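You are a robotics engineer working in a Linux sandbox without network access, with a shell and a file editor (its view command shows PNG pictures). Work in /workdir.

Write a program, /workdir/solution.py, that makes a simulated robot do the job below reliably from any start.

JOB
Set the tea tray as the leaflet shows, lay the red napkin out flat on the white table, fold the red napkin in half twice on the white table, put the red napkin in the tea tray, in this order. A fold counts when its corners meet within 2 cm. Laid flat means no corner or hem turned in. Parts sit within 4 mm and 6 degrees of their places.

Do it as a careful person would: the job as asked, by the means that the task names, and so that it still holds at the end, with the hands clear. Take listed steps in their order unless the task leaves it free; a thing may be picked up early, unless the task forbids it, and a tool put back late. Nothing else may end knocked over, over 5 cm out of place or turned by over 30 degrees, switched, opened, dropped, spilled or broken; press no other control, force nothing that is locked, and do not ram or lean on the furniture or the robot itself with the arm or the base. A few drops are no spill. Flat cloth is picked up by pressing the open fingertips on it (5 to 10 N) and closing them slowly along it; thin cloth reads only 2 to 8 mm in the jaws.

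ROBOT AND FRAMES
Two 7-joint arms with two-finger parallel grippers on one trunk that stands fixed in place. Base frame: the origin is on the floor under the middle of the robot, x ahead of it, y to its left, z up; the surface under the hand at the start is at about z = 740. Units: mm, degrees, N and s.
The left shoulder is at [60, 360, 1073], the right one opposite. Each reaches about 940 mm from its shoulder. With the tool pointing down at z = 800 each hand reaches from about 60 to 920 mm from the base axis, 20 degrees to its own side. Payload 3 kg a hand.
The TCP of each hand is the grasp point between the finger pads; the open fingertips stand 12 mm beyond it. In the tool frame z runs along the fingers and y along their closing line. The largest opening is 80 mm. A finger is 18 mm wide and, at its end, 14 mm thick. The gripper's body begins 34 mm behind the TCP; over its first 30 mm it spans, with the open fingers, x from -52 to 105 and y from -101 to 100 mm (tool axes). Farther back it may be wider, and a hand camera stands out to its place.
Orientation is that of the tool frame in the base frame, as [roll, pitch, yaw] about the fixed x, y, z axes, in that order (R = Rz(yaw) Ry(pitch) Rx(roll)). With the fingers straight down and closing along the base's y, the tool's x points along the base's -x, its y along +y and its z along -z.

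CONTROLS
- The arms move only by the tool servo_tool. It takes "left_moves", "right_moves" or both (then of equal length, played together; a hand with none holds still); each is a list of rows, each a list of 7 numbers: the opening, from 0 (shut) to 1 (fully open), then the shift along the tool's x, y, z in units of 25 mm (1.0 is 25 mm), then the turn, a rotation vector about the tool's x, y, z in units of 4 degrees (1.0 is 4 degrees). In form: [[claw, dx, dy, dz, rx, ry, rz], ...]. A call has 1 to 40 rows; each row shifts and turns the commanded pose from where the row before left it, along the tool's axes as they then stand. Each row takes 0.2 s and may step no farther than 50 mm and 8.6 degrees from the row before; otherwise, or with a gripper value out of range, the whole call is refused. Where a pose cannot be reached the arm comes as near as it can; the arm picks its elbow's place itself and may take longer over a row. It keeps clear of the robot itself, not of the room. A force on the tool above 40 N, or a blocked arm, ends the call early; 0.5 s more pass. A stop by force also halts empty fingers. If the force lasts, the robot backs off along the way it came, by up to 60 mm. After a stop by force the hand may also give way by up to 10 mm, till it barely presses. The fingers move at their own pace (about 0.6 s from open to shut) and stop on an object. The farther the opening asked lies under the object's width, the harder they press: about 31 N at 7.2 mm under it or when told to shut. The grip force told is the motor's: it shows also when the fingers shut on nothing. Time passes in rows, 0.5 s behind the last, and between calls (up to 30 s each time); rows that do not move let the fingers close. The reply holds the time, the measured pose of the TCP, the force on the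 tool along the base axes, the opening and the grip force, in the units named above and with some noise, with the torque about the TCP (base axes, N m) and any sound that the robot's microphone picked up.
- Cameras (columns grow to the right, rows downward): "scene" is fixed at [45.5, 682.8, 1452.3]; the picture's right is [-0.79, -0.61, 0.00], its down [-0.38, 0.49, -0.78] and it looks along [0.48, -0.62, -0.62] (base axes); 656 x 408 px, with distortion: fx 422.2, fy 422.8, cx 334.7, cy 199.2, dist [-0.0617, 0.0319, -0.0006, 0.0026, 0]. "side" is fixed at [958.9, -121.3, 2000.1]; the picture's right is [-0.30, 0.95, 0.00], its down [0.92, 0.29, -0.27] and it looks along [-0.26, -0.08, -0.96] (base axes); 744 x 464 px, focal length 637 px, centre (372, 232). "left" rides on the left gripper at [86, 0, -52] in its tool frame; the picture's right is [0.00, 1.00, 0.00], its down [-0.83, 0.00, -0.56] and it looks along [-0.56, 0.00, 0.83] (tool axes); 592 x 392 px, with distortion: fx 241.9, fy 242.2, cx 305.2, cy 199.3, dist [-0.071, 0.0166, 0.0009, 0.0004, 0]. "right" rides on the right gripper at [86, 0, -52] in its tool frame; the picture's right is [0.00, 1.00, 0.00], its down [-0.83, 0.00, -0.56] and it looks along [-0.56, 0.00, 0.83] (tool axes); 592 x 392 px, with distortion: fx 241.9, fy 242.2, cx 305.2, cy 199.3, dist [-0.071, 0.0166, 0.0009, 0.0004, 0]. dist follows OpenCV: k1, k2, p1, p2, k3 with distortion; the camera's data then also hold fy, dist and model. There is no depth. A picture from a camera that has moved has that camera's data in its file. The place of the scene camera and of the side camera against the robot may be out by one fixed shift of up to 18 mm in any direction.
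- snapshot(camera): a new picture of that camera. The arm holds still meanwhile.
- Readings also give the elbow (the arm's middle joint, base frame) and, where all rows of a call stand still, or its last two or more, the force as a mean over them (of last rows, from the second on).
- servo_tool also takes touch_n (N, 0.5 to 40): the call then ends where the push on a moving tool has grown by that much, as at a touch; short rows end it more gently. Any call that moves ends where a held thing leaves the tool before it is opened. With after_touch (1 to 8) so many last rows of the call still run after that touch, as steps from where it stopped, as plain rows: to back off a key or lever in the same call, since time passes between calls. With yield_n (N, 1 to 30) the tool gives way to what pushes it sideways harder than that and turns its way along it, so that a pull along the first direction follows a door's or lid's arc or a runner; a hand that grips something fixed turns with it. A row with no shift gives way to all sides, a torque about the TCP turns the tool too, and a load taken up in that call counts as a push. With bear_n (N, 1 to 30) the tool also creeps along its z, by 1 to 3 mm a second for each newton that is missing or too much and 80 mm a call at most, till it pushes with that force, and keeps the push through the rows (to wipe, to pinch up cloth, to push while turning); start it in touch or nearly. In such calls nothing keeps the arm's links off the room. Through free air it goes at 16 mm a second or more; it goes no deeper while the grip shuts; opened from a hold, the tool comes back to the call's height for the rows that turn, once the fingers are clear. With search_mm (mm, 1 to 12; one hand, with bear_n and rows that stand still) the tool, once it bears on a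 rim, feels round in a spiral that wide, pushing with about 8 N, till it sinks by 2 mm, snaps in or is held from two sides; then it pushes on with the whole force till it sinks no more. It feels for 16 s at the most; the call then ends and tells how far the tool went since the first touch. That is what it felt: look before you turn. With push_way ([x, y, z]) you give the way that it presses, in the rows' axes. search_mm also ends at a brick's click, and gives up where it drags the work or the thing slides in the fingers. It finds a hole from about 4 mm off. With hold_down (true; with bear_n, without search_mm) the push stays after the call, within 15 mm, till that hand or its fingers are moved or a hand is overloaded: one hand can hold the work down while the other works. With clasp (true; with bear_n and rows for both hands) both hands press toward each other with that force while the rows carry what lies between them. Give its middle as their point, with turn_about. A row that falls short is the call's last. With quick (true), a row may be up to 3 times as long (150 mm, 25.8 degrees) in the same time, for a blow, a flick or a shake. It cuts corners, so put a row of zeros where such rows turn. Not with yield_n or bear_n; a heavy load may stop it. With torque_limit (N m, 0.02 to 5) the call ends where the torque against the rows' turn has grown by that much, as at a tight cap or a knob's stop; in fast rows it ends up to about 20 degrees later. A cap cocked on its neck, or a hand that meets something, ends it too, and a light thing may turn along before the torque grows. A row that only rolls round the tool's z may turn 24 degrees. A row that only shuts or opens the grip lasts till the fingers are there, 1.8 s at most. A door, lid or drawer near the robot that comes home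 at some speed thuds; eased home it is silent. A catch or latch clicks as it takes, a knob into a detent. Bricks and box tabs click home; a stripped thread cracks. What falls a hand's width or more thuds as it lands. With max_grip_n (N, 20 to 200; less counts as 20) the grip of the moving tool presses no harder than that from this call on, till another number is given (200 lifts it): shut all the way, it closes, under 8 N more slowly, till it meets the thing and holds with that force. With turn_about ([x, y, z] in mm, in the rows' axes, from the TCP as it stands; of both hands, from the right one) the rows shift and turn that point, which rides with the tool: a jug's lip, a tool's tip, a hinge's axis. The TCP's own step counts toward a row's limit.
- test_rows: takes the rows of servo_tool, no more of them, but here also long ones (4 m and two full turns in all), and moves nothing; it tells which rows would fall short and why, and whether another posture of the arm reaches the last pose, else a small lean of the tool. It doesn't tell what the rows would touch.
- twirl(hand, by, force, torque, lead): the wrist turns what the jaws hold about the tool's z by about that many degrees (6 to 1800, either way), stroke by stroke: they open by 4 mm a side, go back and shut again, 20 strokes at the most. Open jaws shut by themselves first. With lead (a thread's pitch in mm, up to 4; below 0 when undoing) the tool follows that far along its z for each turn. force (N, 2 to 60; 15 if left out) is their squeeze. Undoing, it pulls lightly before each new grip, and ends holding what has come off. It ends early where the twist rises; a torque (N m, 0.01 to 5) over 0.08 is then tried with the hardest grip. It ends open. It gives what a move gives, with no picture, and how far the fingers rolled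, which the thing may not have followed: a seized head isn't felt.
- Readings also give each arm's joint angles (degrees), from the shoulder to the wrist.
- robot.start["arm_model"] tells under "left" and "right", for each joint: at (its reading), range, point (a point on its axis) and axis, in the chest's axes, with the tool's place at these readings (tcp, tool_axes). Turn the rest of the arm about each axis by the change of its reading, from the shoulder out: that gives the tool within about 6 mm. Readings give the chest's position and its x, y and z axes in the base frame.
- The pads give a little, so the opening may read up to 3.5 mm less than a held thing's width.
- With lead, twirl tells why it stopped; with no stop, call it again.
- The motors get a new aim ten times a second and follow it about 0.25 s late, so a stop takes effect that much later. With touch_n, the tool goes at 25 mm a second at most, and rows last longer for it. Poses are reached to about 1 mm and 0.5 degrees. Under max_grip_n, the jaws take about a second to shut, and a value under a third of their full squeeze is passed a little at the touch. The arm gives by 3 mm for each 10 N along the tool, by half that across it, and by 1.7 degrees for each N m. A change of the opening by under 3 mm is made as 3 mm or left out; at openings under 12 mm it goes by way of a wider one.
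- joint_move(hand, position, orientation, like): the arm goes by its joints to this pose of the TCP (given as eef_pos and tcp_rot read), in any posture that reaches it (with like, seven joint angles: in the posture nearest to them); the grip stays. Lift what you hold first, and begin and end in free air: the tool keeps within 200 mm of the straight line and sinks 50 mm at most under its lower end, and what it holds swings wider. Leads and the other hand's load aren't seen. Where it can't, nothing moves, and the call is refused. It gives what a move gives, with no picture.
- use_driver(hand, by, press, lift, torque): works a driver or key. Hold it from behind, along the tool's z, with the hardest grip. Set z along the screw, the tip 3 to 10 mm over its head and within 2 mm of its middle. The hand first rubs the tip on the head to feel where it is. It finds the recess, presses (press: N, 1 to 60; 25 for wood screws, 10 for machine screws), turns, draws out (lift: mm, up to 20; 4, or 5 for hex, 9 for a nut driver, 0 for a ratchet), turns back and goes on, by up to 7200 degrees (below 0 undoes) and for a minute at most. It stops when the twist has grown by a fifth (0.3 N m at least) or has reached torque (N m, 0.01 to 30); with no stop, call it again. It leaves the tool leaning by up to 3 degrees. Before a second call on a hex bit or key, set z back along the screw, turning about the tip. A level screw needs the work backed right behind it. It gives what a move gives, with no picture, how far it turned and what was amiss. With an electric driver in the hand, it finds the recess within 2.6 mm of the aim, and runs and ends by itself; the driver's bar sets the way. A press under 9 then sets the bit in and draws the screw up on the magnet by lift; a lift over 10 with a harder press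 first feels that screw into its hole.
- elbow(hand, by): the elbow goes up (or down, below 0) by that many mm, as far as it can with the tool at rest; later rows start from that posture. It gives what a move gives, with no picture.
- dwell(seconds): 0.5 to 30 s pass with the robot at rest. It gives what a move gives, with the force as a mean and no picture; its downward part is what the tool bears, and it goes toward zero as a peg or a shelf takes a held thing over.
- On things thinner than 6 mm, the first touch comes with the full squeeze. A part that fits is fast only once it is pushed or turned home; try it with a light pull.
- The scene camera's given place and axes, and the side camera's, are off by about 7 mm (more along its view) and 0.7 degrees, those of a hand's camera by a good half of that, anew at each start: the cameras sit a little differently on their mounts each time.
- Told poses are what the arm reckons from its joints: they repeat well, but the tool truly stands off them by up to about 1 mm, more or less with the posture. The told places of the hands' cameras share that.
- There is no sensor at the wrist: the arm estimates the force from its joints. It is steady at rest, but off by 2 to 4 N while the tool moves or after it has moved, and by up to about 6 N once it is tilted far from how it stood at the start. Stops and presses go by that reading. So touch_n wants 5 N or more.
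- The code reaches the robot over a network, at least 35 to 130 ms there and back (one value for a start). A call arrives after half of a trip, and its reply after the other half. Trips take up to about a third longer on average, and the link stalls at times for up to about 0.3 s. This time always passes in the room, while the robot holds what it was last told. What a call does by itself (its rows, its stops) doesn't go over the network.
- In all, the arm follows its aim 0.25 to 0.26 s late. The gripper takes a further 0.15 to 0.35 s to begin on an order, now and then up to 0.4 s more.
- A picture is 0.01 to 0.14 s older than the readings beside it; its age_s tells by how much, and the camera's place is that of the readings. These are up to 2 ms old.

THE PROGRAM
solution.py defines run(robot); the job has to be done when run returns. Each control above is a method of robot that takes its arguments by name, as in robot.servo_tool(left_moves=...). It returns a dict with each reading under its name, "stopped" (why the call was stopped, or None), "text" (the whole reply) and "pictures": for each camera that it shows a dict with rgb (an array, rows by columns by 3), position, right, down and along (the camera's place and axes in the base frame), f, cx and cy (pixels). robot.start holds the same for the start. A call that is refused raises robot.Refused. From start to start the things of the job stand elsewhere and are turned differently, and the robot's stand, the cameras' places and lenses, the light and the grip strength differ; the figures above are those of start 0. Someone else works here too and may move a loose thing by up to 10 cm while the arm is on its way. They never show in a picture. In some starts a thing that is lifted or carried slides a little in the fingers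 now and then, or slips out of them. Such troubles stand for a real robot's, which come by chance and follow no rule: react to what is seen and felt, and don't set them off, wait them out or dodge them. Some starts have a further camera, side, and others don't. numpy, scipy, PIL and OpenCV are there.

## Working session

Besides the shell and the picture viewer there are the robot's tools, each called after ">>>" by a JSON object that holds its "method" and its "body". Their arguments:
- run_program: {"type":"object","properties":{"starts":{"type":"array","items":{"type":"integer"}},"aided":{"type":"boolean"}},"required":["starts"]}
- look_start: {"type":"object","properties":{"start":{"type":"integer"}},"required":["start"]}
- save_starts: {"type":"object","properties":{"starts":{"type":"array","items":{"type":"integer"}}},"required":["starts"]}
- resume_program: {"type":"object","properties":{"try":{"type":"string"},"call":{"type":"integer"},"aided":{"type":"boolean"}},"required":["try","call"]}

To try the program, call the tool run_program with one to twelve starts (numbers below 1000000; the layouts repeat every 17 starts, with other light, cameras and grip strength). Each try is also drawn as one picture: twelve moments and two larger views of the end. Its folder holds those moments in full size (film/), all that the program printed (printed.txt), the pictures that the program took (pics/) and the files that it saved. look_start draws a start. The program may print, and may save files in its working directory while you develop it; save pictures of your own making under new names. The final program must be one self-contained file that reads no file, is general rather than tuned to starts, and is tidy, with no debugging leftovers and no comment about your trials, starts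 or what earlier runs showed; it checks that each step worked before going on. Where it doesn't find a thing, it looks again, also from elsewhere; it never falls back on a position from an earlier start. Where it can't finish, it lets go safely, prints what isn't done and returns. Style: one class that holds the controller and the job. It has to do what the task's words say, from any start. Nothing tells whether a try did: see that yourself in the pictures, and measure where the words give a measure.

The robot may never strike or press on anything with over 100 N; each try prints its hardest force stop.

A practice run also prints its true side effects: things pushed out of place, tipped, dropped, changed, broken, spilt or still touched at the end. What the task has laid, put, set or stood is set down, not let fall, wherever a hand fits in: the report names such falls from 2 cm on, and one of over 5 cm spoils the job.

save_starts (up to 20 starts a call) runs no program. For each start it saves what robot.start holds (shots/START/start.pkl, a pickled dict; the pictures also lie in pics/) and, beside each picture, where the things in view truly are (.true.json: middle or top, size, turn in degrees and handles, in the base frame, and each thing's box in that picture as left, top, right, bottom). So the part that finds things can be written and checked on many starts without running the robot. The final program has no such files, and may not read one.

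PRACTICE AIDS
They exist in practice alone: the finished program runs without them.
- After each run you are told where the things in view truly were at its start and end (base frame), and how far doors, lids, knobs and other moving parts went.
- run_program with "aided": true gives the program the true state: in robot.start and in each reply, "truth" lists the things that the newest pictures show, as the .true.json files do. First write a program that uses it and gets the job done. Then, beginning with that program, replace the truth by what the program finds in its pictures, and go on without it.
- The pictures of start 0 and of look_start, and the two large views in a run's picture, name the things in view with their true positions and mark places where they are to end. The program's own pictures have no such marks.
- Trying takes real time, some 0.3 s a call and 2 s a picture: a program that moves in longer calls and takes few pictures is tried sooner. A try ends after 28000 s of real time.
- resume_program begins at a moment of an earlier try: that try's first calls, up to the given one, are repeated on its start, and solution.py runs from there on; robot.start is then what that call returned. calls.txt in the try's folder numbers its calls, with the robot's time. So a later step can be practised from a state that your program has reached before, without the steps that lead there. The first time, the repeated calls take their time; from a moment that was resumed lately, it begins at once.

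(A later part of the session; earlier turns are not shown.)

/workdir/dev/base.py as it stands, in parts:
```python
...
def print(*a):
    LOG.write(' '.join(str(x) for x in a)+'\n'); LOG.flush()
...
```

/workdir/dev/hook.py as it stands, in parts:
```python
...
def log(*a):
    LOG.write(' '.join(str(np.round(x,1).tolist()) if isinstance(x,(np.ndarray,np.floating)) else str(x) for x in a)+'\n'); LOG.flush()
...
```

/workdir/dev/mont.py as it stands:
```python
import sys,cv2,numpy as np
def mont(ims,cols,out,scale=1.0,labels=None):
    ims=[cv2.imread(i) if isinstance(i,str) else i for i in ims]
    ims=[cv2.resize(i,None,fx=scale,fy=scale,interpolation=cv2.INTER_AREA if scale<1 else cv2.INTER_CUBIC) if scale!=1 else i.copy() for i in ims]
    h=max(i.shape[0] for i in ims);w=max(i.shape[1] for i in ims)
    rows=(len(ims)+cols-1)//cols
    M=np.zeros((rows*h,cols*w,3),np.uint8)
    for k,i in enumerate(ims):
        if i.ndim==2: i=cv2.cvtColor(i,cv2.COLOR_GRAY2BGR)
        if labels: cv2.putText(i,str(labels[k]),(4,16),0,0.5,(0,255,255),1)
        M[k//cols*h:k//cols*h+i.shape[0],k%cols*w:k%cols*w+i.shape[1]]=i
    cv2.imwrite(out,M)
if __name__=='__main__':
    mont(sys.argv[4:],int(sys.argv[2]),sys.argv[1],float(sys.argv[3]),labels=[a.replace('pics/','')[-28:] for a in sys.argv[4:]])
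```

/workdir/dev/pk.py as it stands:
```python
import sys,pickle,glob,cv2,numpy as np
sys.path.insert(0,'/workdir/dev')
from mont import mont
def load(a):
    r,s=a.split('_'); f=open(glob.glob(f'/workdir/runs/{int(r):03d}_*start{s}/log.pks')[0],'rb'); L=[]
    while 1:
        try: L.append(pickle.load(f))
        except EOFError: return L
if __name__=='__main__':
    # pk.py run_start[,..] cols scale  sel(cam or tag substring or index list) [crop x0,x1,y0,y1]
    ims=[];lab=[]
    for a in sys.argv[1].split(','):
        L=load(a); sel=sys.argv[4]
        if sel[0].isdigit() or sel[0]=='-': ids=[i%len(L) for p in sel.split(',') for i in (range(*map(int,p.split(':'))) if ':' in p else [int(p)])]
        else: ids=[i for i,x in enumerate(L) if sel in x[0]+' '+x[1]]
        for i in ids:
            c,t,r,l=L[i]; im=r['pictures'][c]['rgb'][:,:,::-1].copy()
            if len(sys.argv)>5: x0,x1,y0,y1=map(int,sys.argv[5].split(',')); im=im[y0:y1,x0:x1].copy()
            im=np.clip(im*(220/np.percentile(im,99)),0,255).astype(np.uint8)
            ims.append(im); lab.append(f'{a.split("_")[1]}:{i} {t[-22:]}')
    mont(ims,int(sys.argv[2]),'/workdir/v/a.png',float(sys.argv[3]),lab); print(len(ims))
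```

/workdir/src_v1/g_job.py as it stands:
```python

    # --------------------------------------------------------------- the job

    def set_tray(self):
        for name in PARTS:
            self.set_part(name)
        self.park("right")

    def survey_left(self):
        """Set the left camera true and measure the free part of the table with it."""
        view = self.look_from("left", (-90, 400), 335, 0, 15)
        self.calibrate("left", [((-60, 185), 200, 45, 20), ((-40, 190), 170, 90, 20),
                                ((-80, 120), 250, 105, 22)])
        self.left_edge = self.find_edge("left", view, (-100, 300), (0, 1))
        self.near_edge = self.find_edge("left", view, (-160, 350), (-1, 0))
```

```bash
cd /workdir && cat > dev/ov.py <<'E'
import sys,glob,re,numpy as np
for d in sorted(sum([glob.glob(f'/workdir/runs/{int(r):03d}_*') for r in sys.argv[1:]],[])):
    t=open(d+'/log.txt').read()
    m=re.search(r'^S flat \d+ tray \[(\S+),.*?\] \[(\S+),.*?edges \[(\S+),',t,re.M); c=re.search(r'^C (\[\[.*\]\])',t,re.M)
    if not(m and c): continue
    e=float(m[2])-274; em=float(m[1])+float(m[3]); C=np.array(eval(c[1])); f=re.search(r'^F2 drawn (\S+) depth (\S+).*ends \[(\S+),.*\] \[(\S+),',t,re.M); h=re.search(r'^T scooped (\w)\w+ open (\S+) lean (\S+)',t,re.M)
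    print(d[-11:],'edge err %.1f'%(em-e),'over c1 %d c2 %d'%(e-C[1,0],e-C[2,0]),'z',C[1,2]-740,C[2,2]-740,'far',e+309-C[0,0],f and 'meas %.1f seen %.1f'%(em-float(f[4])+312.5,em-float(f[3])),h and h.groups(),f and f.groups()[:2])
E
python3 dev/ov.py 69 72; grep -B3 -A3 "STOP" runs/072_start65/log.txt | tail -8 | cut -c1-250; grep -A8 -B5 "TAKE FAILED" runs/072_start64/log.txt | cut -c1-200 | head -12
```

```text
069_start34 edge err -2.6 over c1 9 c2 15 z 2 -9 far 9.0 meas 17.9 seen 17.4 ('l', '2.6', '20') ('18.0', '32.4')
069_start37 edge err -2.3 over c1 17 c2 21 z -2 -13 far 18.0 meas 26.0 seen 22.5 ('l', '2.0', '32') ('15.0', '38.6')
069_start38 edge err -0.6 over c1 9 c2 16 z 2 -7 far 10.0 meas 19.1 seen 20.1 ('r', '2.2', '20') ('14.8', '30.4')
069_start40 edge err -3.7 over c1 12 c2 17 z 1 -8 far 13.0 meas 17.0 seen 16.5 ('r', '2.4', '20') ('19.5', '33.5')
069_start41 edge err -1.0 over c1 16 c2 19 z -2 -13 far 18.0 meas 25.4 seen 23.4 ('r', '2.5', '28') ('7.5', '30.1')
069_start42 edge err -1.6 over c1 12 c2 16 z 2 -9 far 14.0 meas 17.7 seen 18.9 ('r', '2.2', '20') ('13.5', '28.5')
072_start55 edge err -2.6 over c1 16 c2 22 z -2 -15 far 17.0 meas 22.2 seen 21.0 ('r', '1.9', '32') ('22.5', '46.0')
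072_start56 edge err -3.8 over c1 22 c2 12 z -5 -27 far 22.0 meas 25.1 seen 14.4 ('r', '1.9', '32') ('19.5', '44.3')
072_start57 edge err -3.9 over c1 19 c2 19 z -4 -20 far 20.0 meas 23.0 seen 15.0 ('r', '1.7', '32') ('3.3', '27.1')
072_start58 edge err 0.6 over c1 14 c2 20 z 0 -10 far 15.0 meas 23.2 seen 22.7 ('r', '2.3', '28') ('12.0', '34.5')
072_start59 edge err 1.2 over c1 13 c2 19 z 1 -9 far 13.0 meas 23.6 seen 23.1 ('r', '2.4', '32') ('13.5', '37.6')
072_start60 edge err 1.2 over c1 16 c2 19 z 0 -10 far 13.0 meas 22.3 seen 19.5 ('l', '2.3', '32') ('13.5', '37.0')
072_start61 edge err -3.6 over c1 15 c2 19 z -2 -13 far 16.0 meas 22.5 seen 22.0 ('l', '2.7', '32') ('13.5', '37.1')
072_start63 edge err -4.5 over c1 18 c2 21 z -5 -16 far 19.0 meas 23.6 seen 14.1 ('r', '1.7', '32') ('28.5', '52.6')
072_start64 edge err -1.7 over c1 15 c2 19 z -1 -11 far 14.0 meas 22.4 seen 22.7 ('l', '2.4', '32') ('13.5', '37.1')
072_start65 edge err 2.3 over c1 14 c2 17 z 1 -10 far 14.0 None ('l', '80.0', '31') None
072_start66 edge err -0.9 over c1 15 c2 20 z 0 -11 far 17.0 meas 22.7 seen 22.2 ('r', '2.2', '32') ('13.5', '37.2')
072_start67 edge err -1.6 over c1 15 c2 20 z 0 -11 far 18.0 meas 24.9 seen 21.4 ('r', '2.7', '32') ('15.0', '39.7')
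--
C [[696, 203, 742], [387, 203, 741], [384, 199, 730], [688, 197, 741]]
  #175 [354] scoop/second_fold left n=16 [409.3, 125.6, 805.4] [167.8, -0.1, 90.0] F [1.9, -1.2, 0.7] open 80.0 
  #177 [358] scoop/second_fold left n=19 [428.3, 124.4, 769.5] [149.0, -0.3, 89.8] F [-22.5, -2.0, -23.5] open 80.0 
  #178 [359] scoop/second_fold left n=16 [428.4, 124.4, 769.7] [149.5, -0.2, 89.9] F [1.0, -1.5, -0.7] open 80.0 STOP stopped in row 2 (left hand): the force on the tool passed its limit at 49 N (the readings are from after the 
  #179 snap left 42 rel/has_cloth/scoop/second_fold/second_fold
T scooped left open 80.0 lean 31 (76,-52,9) (68,-59,-2)
H left 80.0  EMPTY
  #54 snap right 16 hover/hover/set_part/set_tray
P hover sugar pot lid [519.7, -148.1, 740.0] err [0.7, -0.1, 0.0] (45, 25) clear 15
  #55 [107] take/take right n=3 [520.2, -148.5, 791.0] [180.0, -25.1, -135.1] F [1.3, 1.6, -2.1] open 45.8 
  #56 [110] take/take right n=8 [519.2, -147.8, 766.0] [180.0, -25.0, -134.6] F [1.9, 0.6, 0.0] open 45.8 
  #57 [111] take/take right n=2 [519.3, -147.8, 766.1] [180.0, -25.0, -134.6] F [1.9, 0.6, 0.1] open 0.0 
P TAKE FAILED sugar pot lid
  #58 [114] release/set_part right n=11 [519.1, -148.0, 900.6] [180.0, -25.0, -134.6] F [2.7, 0.6, -1.1] open 40.0 
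  #59 [120] hover/hover right n=22 [520.0, -148.3, 845.1] [179.9, -0.1, 74.7] F [-1.8, 0.8, 1.2] open 46.0 
  #60 snap right 17 hover/hover/set_part/set_tray
  #61 [124] hover/hover right n=18 [525.4, -54.5, 844.8] [179.9, -0.2, -179.8] F [-0.5, 2.6, -0.4] open 46.0 
  #62 snap right 18 hover/hover/set_part/set_tray
P hover sugar pot lid [526.6, -55.0, 740.0] err [1.6, -0.0, 0.0] (0, 0) clear 45
```

```bash
cd /workdir && python3 dev/pk.py 72_56,72_57,72_63,72_55,72_59,72_67 3 0.7 "rel/has_cloth/scoop/second" 
```

```text
6
```

View /workdir/v/a.png

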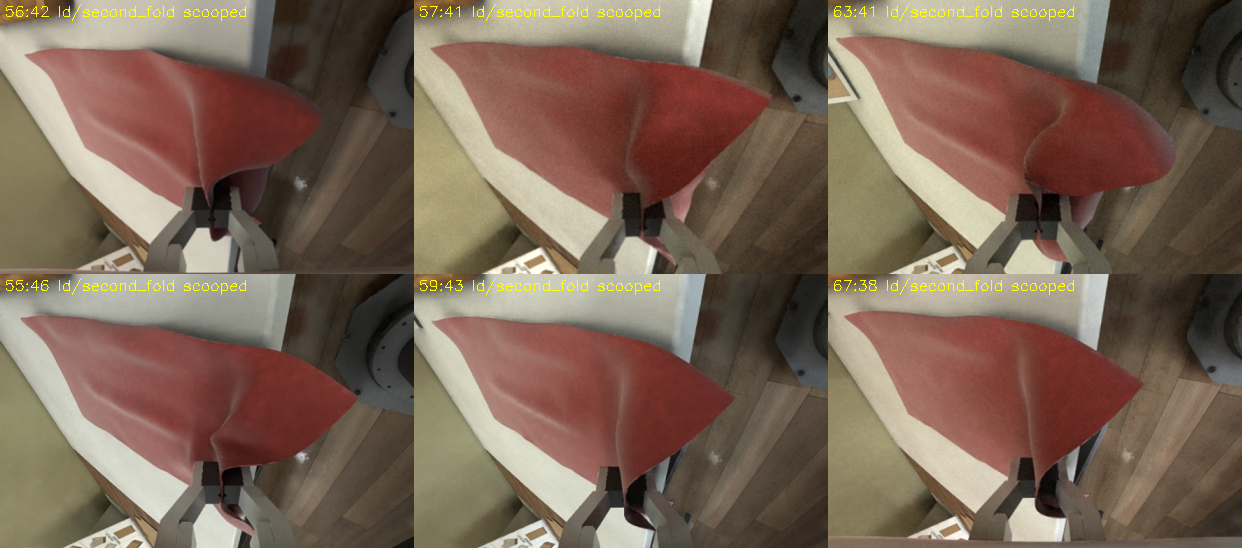

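```bash
cd /workdir; wc -l src/*.py; cat mk.sh; cat src/a_head.py src/b_core.py
```

```text
   73 src/a_head.py
  179 src/b_core.py
  146 src/c_tray.py
   94 src/d_parts.py
  193 src/d_set.py
  104 src/e_flat.py
  171 src/f_fold.py
   64 src/g_job.py
 1024 total
#!/bin/bash
cd /workdir; rm -f dev/cnt/*; cat src/[a-g]_*.py dev/hook.py dev/nap_dev.py dev/$1.py > solution.py
"""Sets the tea tray, lays the napkin flat, folds it twice and puts it in the tray."""
import cv2
import numpy as np
from scipy.ndimage import gaussian_filter1d, map_coordinates
from scipy.optimize import least_squares
from scipy.spatial.transform import Rotation

HANDS = ("left", "right")
SHOULDER = {"left": np.array([60.0, 360.0]), "right": np.array([60.0, -360.0])}
SHOULDER_HEIGHT = 1073.0
ELBOW_UP = [0.0, 0.0, 0.0, 120.0, 0.0, 60.0, 0.0]
TABLE = 740.0
TOUCH = TABLE + 12.5            # height of the TCP when the fingertips touch the table
TABLE_BOX = (200, 1000, -800, 600)
FINGER_ROW = 255                # the fingers show below this row of a hand camera's picture
TRAY_HALF = np.array([133.8, 183.6])
TRAY_RIM = TABLE + 20
TRAY_FLOOR = TABLE + 7
NAPKIN = 310.0
RING_ROW = -129.0               # place of the three rings along the tray
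CARRY = TABLE + 38              # height of a carried part's foot
# The gripper's body and its open fingers: low and high corners of boxes in the tool frame.
HAND_BOXES = np.array([[(-52, -101, -200), (105, 100, -34)], [(-11, -62, -34), (11, 62, 12)]], float)

# profile: (radius, height) from the foot up. tint: the mix of red, green and blue that marks the part.
# grip: height of the TCP over the foot. width: what the jaws hold. tilt: of the hand that holds it.
# ring: its place across the tray. seat: height of its foot there. entry: height to bring it in at.
PARTS = {
    "tea glass": dict(profile=[(25, 0), (28.7, 88)], tint=(-1, 1, 0),
                      grip=68, width=56.5, tilt=0, ring=86.5, seat=7, entry=38),
    "tea infuser": dict(profile=[(20, 0), (23, 60), (28, 60.1), (28, 72)], tint=(-0.5, 0, 0),
                        grip=72, width=56.3, tilt=0, ring=86.5, seat=35, entry=112),
    "sugar pot": dict(profile=[(26, 0), (28.5, 8), (28.5, 55)], tint=(-1, 0, 1),
                      grip=44, width=57, tilt=-8, ring=0, seat=7, entry=38),
    "sugar pot lid": dict(profile=[(23.5, 0), (23.5, 6), (29, 6.1), (29, 9), (7, 15), (8.3, 31.5)],
                          tint=(-1, 0, 1), grip=26, width=16.2, tilt=0, ring=0, seat=56, entry=78),
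    "milk jug": dict(profile=[(25, 0), (28.5, 22), (21.5, 53), (25.3, 69)], tint=(0, 1, -1),
                     grip=54, width=46.7, tilt=0, ring=-86.5, seat=7, entry=38),
}


def turn(axis, degrees):
    """Rotation matrix about a base axis (by name) or about a vector."""
    vector = np.eye(3)["xyz".index(axis)] if isinstance(axis, str) else unit(axis)
    return Rotation.from_rotvec(vector * np.radians(degrees)).as_matrix()


def tool(yaw=0.0, tilt=0.0):
    """Fingers down; at yaw 0 they close along y. A positive tilt raises the camera."""
    return turn("z", yaw) @ np.diag([-1.0, 1.0, -1.0]) @ turn("y", tilt)


def at(xy, z):
    return np.array([xy[0], xy[1], z], float)


def unit(vector):
    return np.asarray(vector, float) / (np.linalg.norm(vector, axis=-1, keepdims=True) + 1e-12)


def heading(vector):
    return np.degrees(np.arctan2(vector[1], vector[0]))


def axes(degrees):
    """The x and y axes, as rows, of a frame turned in the table's plane."""
    return turn("z", degrees)[:2, :2].T


def wrap(degrees, period, middle=0.0):
    return (degrees - middle + period / 2) % period - period / 2 + middle


class TeaJob:
    """The controller (motion and cameras) and the job that is built on it."""

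    def __init__(self, robot):
        self.robot = robot
        self.state = robot.start
        self.claw = {hand: 1.0 for hand in HANDS}
        self.mount = {hand: np.zeros(6) for hand in HANDS}
        self.white = {}
        self.tray = None
        self.near_edge = self.left_edge = self.wall = None
        self.feet = {}
        self.off_ring = {}
        self.done = []
        self.held = None
        self.napkin = None

    # ---------------------------------------------------------------- motion

    def position(self, hand):
        return np.array(self.state[hand + "_eef_pos"], float)

    def orientation(self, hand):
        return Rotation.from_euler("xyz", self.state[hand + "_tcp_rot"], degrees=True).as_matrix()

    def opening(self, hand):
        return self.state[hand + "_opening"]

    def legs(self, hand, way):
        """Pairs of (position, orientation, claw) along a way; None keeps a value."""
        before = (self.position(hand), self.orientation(hand), self.claw[hand])
        for point in way:
            after = tuple(old if new is None else new for old, new in zip(before, point))
            yield before, after
            before = after

    def rows(self, hand, way, counts):
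        rows = []
        for ((p0, r0, c0), (p1, r1, c1)), count in zip(self.legs(hand, way), counts):
            spin = Rotation.from_matrix(r0.T @ r1).as_rotvec() / count
            for i in range(count):
                frame = r0 @ Rotation.from_rotvec(spin * i).as_matrix()
                rows.append([float(np.clip(c0 + (c1 - c0) * (i + 1) / count, 0, 1)),
                             *(frame.T @ (p1 - p0) / count / 25).tolist(),
                             *(np.degrees(spin) / 4).tolist()])
        return rows

    def move(self, ways, step=40.0, least=1, rest=2, **options):
        """Lead the hands along their ways together; True if no call was stopped."""
        counts = np.max([[max(np.linalg.norm(b[0] - a[0]) / step,
                              np.degrees(Rotation.from_matrix(a[1].T @ b[1]).magnitude()) / 8)
                          for a, b in self.legs(hand, way)] for hand, way in ways.items()], axis=0)
        counts = np.maximum(np.ceil(counts), least).astype(int)
        rows = {hand: self.rows(hand, way, counts) for hand, way in ways.items()}
        for own in rows.values():
            own += [[own[-1][0]] + [0.0] * 6] * rest
        for first in range(0, counts.sum() + rest, 40):
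            part = {hand: own[first:first + 40] for hand, own in rows.items()}
            self.state = self.robot.servo_tool(
                **{hand + "_moves": own for hand, own in part.items()}, **options)
            self.claw.update({hand: own[-1][0] for hand, own in part.items()})
            if self.state["stopped"]:
                return False
        return True

    def go(self, hand, *way, **options):
        return self.move({hand: way}, **options)

    def in_reach(self, hand, way):
        """Whether a hand could follow a way from where it is."""
        reply = self.robot.test_rows(**{hand + "_moves": self.rows(hand, way, [2] * len(way))})
        return "every row is in reach" in reply["text"]

    def reached(self, hand, position, orientation):
        off = Rotation.from_matrix(self.orientation(hand).T @ orientation).magnitude()
        return np.linalg.norm(self.position(hand) - position) < 6 and np.degrees(off) < 4

    def strain(self, hand, position, orientation):
        """By how much a pose puts the wrist too near its shoulder or too far from it."""
        wrist = (position - at(SHOULDER[hand], SHOULDER_HEIGHT)) @ orientation - [0, 0, 207]
        span = np.hypot(np.linalg.norm(wrist[:2]) - 88, wrist[2])
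        return max(0.0, 215 - span, span - 695)

    def swing(self, hand, position, orientation):
        """Go by the joints to a high pose, with the elbow up."""
        try:
            self.state = self.robot.joint_move(
                hand=hand, position=position.tolist(), like=ELBOW_UP,
                orientation=Rotation.from_matrix(orientation).as_euler("xyz", degrees=True).tolist())
        except self.robot.Refused:
            pass

    def fly(self, hand, position, orientation, claw=None, clear=TABLE + 90, step=45.0):
        """Go up to a clear height, across and down; True if the hand got there."""
        for attempt in range(2):
            here = self.position(hand)
            top = max(clear, min(here[2], position[2]))
            way = [(at(here, top), None, None)] if here[2] < top - 5 else []
            way.append((at(position, max(top, position[2])), orientation, claw))
            if position[2] < top:
                way.append((position, None, None))
            if not self.go(hand, *way, step=step) or self.reached(hand, position, orientation):
                break
            if attempt == 0:
                self.go(hand, (at(self.position(hand), TABLE + 230), None, None))
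                self.swing(hand, at(position, max(position[2], TABLE + 230)), orientation)
        return self.reached(hand, position, orientation)

    def park(self, hand):
        """Lift a hand and take it aside, with its elbow up."""
        place = np.array([400.0, SHOULDER[hand][1] * (1.8 if hand == "left" else 1.25), TABLE + 330])
        if self.reached(hand, place, tool()):
            return
        self.go(hand, (at(self.position(hand), max(self.position(hand)[2], TABLE + 230)), None, None),
                (None, None, 1.0), rest=0)
        self.swing(hand, place, tool())
        if not self.reached(hand, place, tool()):
            self.fly(hand, place, tool())

    # --------------------------------------------------------------- cameras

    def look(self, hand):
        return self.view(hand, self.robot.snapshot(camera=hand)["pictures"][hand])

    def view(self, hand, picture):
        """A picture of a hand's camera, scaled so that the table is white, with its geometry."""
        u, _, vt = np.linalg.svd(np.array([picture[k] for k in ("right", "down", "along")], float))
        view = {"hand": hand, "place": np.array(picture["position"], float), "axes": u @ vt,
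                "focal": np.array([picture["f"], picture.get("fy", picture["f"])]),
                "centre": np.array([picture["cx"], picture["cy"]]),
                "dist": np.array(picture.get("dist", [0.0] * 5), float),
                "opening": self.opening(hand), "rgb": np.asarray(picture["rgb"], np.float32)}
        if hand not in self.white:
            pixels = self.plan(view, view["rgb"], TABLE_BOX, TABLE, 8.0)
            pixels = pixels[np.isfinite(pixels[..., 0])]
            level = pixels.min(axis=1)
            self.white[hand] = np.median(pixels[level >= np.percentile(level, 85)], axis=0)
        view["rgb"] = view["rgb"] / self.white[hand]
        logs = np.log(cv2.GaussianBlur(view["rgb"], (0, 0), 0.8) + 0.02)
        view["warm"] = logs[..., 0] - logs[..., 1]
        view["yellow"] = logs[..., 1] - logs[..., 2]
        return view

    def camera(self, view, mount=None):
        """Place and axes of a view's camera with the correction of its mount."""
        mount = self.mount[view["hand"]] if mount is None else mount
        return (view["place"] + mount[:3] @ view["axes"],
                Rotation.from_rotvec(np.radians(mount[3:])).as_matrix() @ view["axes"])

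    def project(self, view, points, mount=None):
        place, frame = self.camera(view, mount)
        local = (points - place) @ frame.T
        depth = np.maximum(local[..., 2], 1e-3)
        x, y = local[..., 0] / depth, local[..., 1] / depth
        k1, k2, p1, p2 = view["dist"][:4]
        r2 = np.minimum(x * x + y * y, 4.0)
        gain = 1 + k1 * r2 + k2 * r2 * r2
        bent = np.stack([x * gain + 2 * p1 * x * y + p2 * (r2 + 2 * x * x),
                         y * gain + 2 * p2 * x * y + p1 * (r2 + 2 * y * y)], axis=-1)
        return bent * view["focal"] + view["centre"]

    def in_sight(self, view, uv):
        """Which pixels lie in the picture and are not hidden by the hand's own fingers."""
        aside = np.abs(uv[..., 0] - view["centre"][0])
        fingers = (uv[..., 1] > FINGER_ROW) & (aside > view["opening"] - 10)
        return np.all((uv > 4) & (uv < np.array(view["rgb"].shape[1::-1]) - 5), axis=-1) & ~fingers

    def sample(self, view, image, points):
        """An image's values at a grid of points in space; NaN where they are out of sight."""
        uv = self.project(view, points).astype(np.float32)
        values = cv2.remap(np.asarray(image, np.float32), uv, None, cv2.INTER_LINEAR)
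        values[~self.in_sight(view, uv)] = np.nan
        return values

    def plan(self, view, image, box, z, grain):
        """An image laid out on the plane at height z: rows along x, columns along y."""
        x, y = np.meshgrid(np.arange(box[0], box[1], grain), np.arange(box[2], box[3], grain),
                           indexing="ij")
        return self.sample(view, image, np.stack([x, y, np.full_like(x, z)], axis=-1))
```

```bash
cd /workdir; cat src/f_fold.py src/g_job.py
```

```text
    def pat(self, hand, napkin, corners, level):
        """Pat those corners that are within reach down to a level, so that none stands up."""
        for corner in corners:
            spot = at(corner + unit(napkin["centre"] - corner) * 10, level)
            for tilt in (0, 12, -12, 25):
                pose = tool(0, tilt)
                low = spot - pose[:, 2] * (TOUCH - TABLE) + [0, 0, abs(tilt) / 6]
                if self.strain(hand, low + [0, 0, 30], pose) == 0:
                    if self.fly(hand, low + [0, 0, 40], pose, 0.0):
                        self.go(hand, (low, None, None), step=10, rest=0, touch_n=8)
                        self.go(hand, (low + [0, 0, 40], None, None), step=10, rest=0)
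                    break

    # --------------------------------------------------------------- folding

    def has_cloth(self, hand):
        return 0.8 < self.opening(hand) < 14

    def hem_middles(self, napkin):
        """Middles of the left and right hems, from two opposite views in which the camera's errors cancel."""
        middles, frame = [], axes(napkin["yaw"])
        for yaw in (90, -90):
            seen = self.see_napkin("left", napkin["centre"], yaw)
            for halfway in (seen["corners"][[1, 0]] + seen["corners"][[2, 3]]) / 2:
                local = (seen["outline"] - halfway) @ frame.T
                middles.append(halfway + frame[1] * np.median(local[np.all(np.abs(local) < [20, 60], axis=1), 1]))
        return np.mean([middles[:2], middles[2:]], axis=0)

    def first_fold(self, napkin):
        """Pinch the middles of two opposite hems, lift, and lay the two halves down together."""
        along, across = axes(napkin["yaw"])
        grips = dict(zip(HANDS, self.hem_middles(napkin) + along * 1.5 + np.outer([-9, 9], across)))
        poses = {"left": tool(napkin["yaw"] - 90), "right": tool(napkin["yaw"] + 90)}

        def both(*points, **options):
            return self.move({hand: [(at(grips[hand] + along * shift, TOUCH + height), poses[hand], None)
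                                     for shift, height in points] for hand in HANDS}, **options)

        if not all(self.fly(hand, at(grips[hand], TOUCH + 35), poses[hand], 0.5) for hand in HANDS):
            raise RuntimeError("the napkin's hems are out of reach")
        both((0, 7.5), rest=0)
        self.move({hand: [(None, None, None), (None, None, 0.0)] for hand in HANDS},
                  least=[7, 6], rest=3, bear_n=7)
        if all(map(self.has_cloth, HANDS)):
            both((0, 5), (0, 5), (0, 35), least=[1, 2, 4], rest=0)
            hang, ahead = NAPKIN / 2 - 15, max(0.0, 520 - napkin["centre"][0])
            if both((0, 60), (0, hang + 50), (35 + ahead, hang + 50), (35 + ahead, hang + 25), step=20):
                both((ahead + 20, hang), (ahead - 25, 0.72 * hang), (ahead - 0.8 * hang, 25),
                     (ahead - hang, 8), step=15)
        self.move({hand: [(None, None, 0.4), (None, None, None),
                          (self.position(hand) + [0, 0, 70], None, None)] for hand in HANDS},
                  least=[1, 2, 4], rest=0)

    def pad_pose(self, tip, way, lean, yaw, width=0.0):
        """Pose with the rear fingertip at tip and the hand leaning toward the level direction way."""
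        leaning = turn(np.cross([0, 0, 1], at(way, 0)), lean)
        return tip + leaning @ at(way * width / 2, TOUCH - TABLE), leaning @ tool(yaw), width / 80

    def end_of(self, napkin, sign):
        """Middle of the napkin's far (sign 1) or near (sign -1) end."""
        along, across = frame = axes(napkin["yaw"])
        local = (napkin["outline"] - napkin["centre"]) @ frame.T * [sign, 1]
        hem = local[(local[:, 0] > 0) & (np.abs(local[:, 1]) < 30), 0]
        sides = local[np.abs(local[:, 0] - np.median(hem) + 25) < 15, 1]
        return napkin["centre"] + along * sign * np.median(hem) + across * (sides.min() + sides.max()) / 2

    def near_end(self, strip):
        """Where the middle of the strip's near end would lie if it did not droop over the table's edge."""
        along, seen = axes(strip["yaw"])[0], self.end_of(strip, -1)
        return seen + along * ((self.end_of(strip, 1) - seen) @ along - NAPKIN - 2.5)

    def hang_over_edge(self, hand, napkin, y, yaw, overhang):
        """Slide the napkin till its near end (at yaw 0) or corner (at yaw 45) is past the table's edge.

        Gives the napkin as it then lies, and that end or corner.
        """
        for attempt in range(7):
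            end = napkin["outline"][napkin["outline"][:, 0].argmin()] if yaw else self.near_end(napkin)
            goal = np.array([self.near_edge - overhang + (napkin["centre"] - end)[0], y])
            spin = wrap(yaw - napkin["yaw"], 90)
            if np.all(np.abs(napkin["centre"] - goal) < [3 + attempt / 3, 15]) and abs(spin) < (4 if yaw else 2.5):
                return napkin, end
            self.slide(hand, napkin["centre"], goal, spin)
            napkin = self.see_napkin(hand, goal)
        raise RuntimeError("the napkin does not slide to the table's edge")

    def scoop(self, hand, end, push):
        """Raise an overhanging end with one pad, pushing it in a little, and shut on its faces.

        Gives the fingertips' place, or None if the jaws stayed empty.
        """
        ahead, yaw, wide = np.array([1.0, 0.0]), 90 if hand == "right" else -90, 79.0
        hinge = self.near_edge + 9
        hems = np.array([[hinge - (hinge - end[0]) * np.cos(angle) + inward, end[1],
                          TABLE + 1 + (hinge - end[0]) * np.sin(angle)]
                         for angle, inward in zip(np.radians(np.linspace(0, 55, 7)), np.linspace(push, 4, 7))])
        above, beside = (self.pad_pose(at(end - [7, 0], TABLE + z), ahead, -12, yaw, wide) for z in (45, -2))

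        def pose(tip, width=wide):
            return self.pad_pose(tip, ahead, lean, yaw, width)

        if not self.fly(hand, *above, clear=TABLE + 130):
            raise RuntimeError("the table's edge is out of reach")
        for lean in (-32, -28, -23):
            arc = hems - turn("y", lean) @ [0, 0, 23]
            way = [beside, pose(arc[0] - [push + 3, 0, 0]), *map(pose, arc)]
            if self.in_reach(hand, way):
                break
        self.go(hand, *way, step=6, rest=1)
        widths, rise = np.linspace(wide, 0, 11), np.array([6.0, 0, 8])
        self.go(hand, *[pose(arc[-1] + rise * i / 12, widths[max(0, i - 2)])[:2] + (widths[min(i, 10)] / 80,)
                        for i in range(1, 13)], step=6)
        if self.has_cloth(hand):
            return arc[-1] + rise
        self.go(hand, pose(arc[-1] + [-10, 0, 15]), pose(arc[-1] + [-20, 0, 80]), least=4)
        return None

    def let_down(self, hand, tip, way, yaw):
        """Lean forward, open the front finger away from the held hem so that it sinks flat, and rise."""
        self.go(hand, self.pad_pose(tip + [0, 0, 2], way, 20, yaw), least=6)
        self.go(hand, (None, None, 0.2), rest=4)
        self.go(hand, self.pad_pose(tip + [0, 0, 10], way, 12, yaw, 56), least=6, rest=4)
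        self.go(hand, self.pad_pose(tip + [0, 0, 70], way, 0, yaw, 56), least=3, rest=0)

    def second_fold(self, hand, strip):
        """Take the strip's near end at the table's edge and carry it over onto the far end.

        The strip is first drawn taut. Where its far end then lies tells how deep the hem is in the jaws.
        The hand leans back all the way, so that the free corners trail and are not tucked under.
        """
        ahead, yaw, along = np.array([1.0, 0.0]), 90 if hand == "right" else -90, axes(strip["yaw"])[0]
        far, start = self.end_of(strip, 1), self.scoop(hand, self.near_end(strip), 3)
        if start is None:
            return
        start = start - at(along * 12, 0)
        self.go(hand, self.pad_pose(start, ahead, -20, yaw), step=4)

        def arch(goal, shares):
            heights = np.interp(shares, [0, 0.2, 0.65, 1], [start[2], TABLE + 65, TABLE + 65, TABLE + 24])
            leans = np.interp(shares, [0, 0.15, 0.7, 1], [-20, -25, -25, -14])
            return [self.pad_pose(at(start[:2] + (goal - start[:2]) * share, z), ahead, lean, yaw)
                    for share, z, lean in zip(shares, heights, leans)]

        self.go(hand, *arch(far - along * 45, np.linspace(0, 0.6, 10)[1:]), step=20)
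        outline = self.red_outline(self.look(hand), far)[0]
        local = np.empty((0, 2)) if outline is None else (outline - far) @ axes(strip["yaw"]).T
        hem = local[(np.abs(local[:, 0] + 18) < 28) & (np.abs(local[:, 1]) < 30), 0]
        drawn = -np.median(hem) if len(hem) > 20 else 16.0
        goal = far - along * (drawn + 29) + axes(strip["yaw"])[1] * 4
        self.dbg = (drawn, drawn - (self.near_end(strip) - start[:2]) @ along, len(hem), goal)
        self.go(hand, *arch(goal, np.linspace(0.6, 1, 8)[1:]), step=20)
        self.let_down(hand, at(goal, TABLE + 14), ahead, yaw)

    def carry_to_tray(self, corner):
        """Take the folded napkin by its loose corners and lay it down on the free part of the tray."""
        start = self.scoop("right", corner, 8)
        if start is None:
            return
        back, way, yaw, hang = np.array([-1.0, 0.0]), unit([-1.0, 1.0]) @ axes(self.tray[2]), 45 + self.tray[2], 195.0
        goal = at(self.on_tray([0, 55]) + way * 78, TRAY_FLOOR + 14)

        def over(behind, above, lean):
            return self.pad_pose(goal + at(-way * behind, above), way, lean, yaw)

        self.go("right", self.pad_pose(start + [30, 0, 70], back, 10, 90),
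                self.pad_pose(at(start + [90, 0, 0], TABLE + hang + 55), back, 0, 90),
                over(hang + 15, hang + 30, 0), step=15)
        self.go("right", *[over(behind * hang, above * hang, lean) for behind, above, lean in (
            (1.0, 0.9, 0), (0.75, 0.65, 4), (0.45, 0.37, 8), (0.2, 0.13, 10), (0, 0, 12))], step=12)
        self.let_down("right", goal, way, yaw)

    # --------------------------------------------------------------- the job

    def set_tray(self):
        self.survey()
        for name in PARTS:
            self.set_part(name)
        self.park("right")

    def survey_left(self):
        """Set the left camera true and measure the free part of the table with it."""
        view = self.look_from("left", (-90, 400), 335, 0, 15)
        self.calibrate("left", [((-60, 185), 200, 45, 20), ((-40, 190), 170, 90, 20),
                                ((-80, 120), 250, 105, 22)])
        self.left_edge = self.find_edge("left", view, (-100, 300), (0, 1))
        self.near_edge = self.find_edge("left", view, (-160, 350), (-1, 0))

    def edge_work(self):
        """The hand that reaches the whole strip when it lies at the near edge, and where along the edge."""
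        y = self.tray[1] + 285
        if np.linalg.norm([self.near_edge + 297, y] - SHOULDER["right"]) < 760:
            return "right", y
        return "left", max(y, 110.0)

    def lay_out(self):
        self.survey_left()
        self.napkin = self.lay_flat(self.see_napkin("left", self.work_spot()))

    def fold_once(self):
        for attempt in range(3):
            self.first_fold(self.napkin)
            self.park("right")
            self.napkin = self.see_napkin("left", self.work_spot())
            if self.napkin["size"][0] < 0.6 * NAPKIN:
                return
            self.napkin = self.lay_flat(self.napkin)
        raise RuntimeError("the first fold does not take")

    def fold_twice(self):
        hand, y = self.edge_work()
        if hand == "right":
            self.park("left")
        spot = np.array([self.near_edge + NAPKIN / 2 + 25, max(y, self.napkin["centre"][1])])
        self.slide(hand, self.napkin["centre"], spot, 90 - self.napkin["yaw"])
        self.napkin = self.see_napkin(hand, spot)
        for attempt in range(3):
            strip = self.hang_over_edge(hand, self.napkin, y, 0, 24)[0]
            self.second_fold(hand, strip)
            self.napkin = self.see_napkin(hand, strip["centre"] + [70, 0])
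            if self.napkin["size"][0] < 0.9 * NAPKIN:
                break
        self.pat(hand, self.napkin, self.napkin["corners"][2:3], TABLE + 5)
        self.napkin = self.see_napkin(hand, self.napkin["centre"])

    def put_away(self):
        hand, y = self.edge_work()
        spot = np.array([self.near_edge + 125, y + 25])
        self.slide(hand, self.napkin["centre"], spot, 135 - self.napkin["yaw"])
        corner = self.hang_over_edge(hand, self.see_napkin(hand, spot), y, 45, 28)[1]
        self.park("left")
        self.carry_to_tray(corner)
        self.napkin = self.see_napkin("right", self.on_tray([-20, 48]))
        self.pat("right", self.napkin, self.napkin["corners"][1:2], TRAY_FLOOR + 4)
        self.napkin = self.see_napkin("right", self.on_tray([-20, 48]))
        self.park("right")
```

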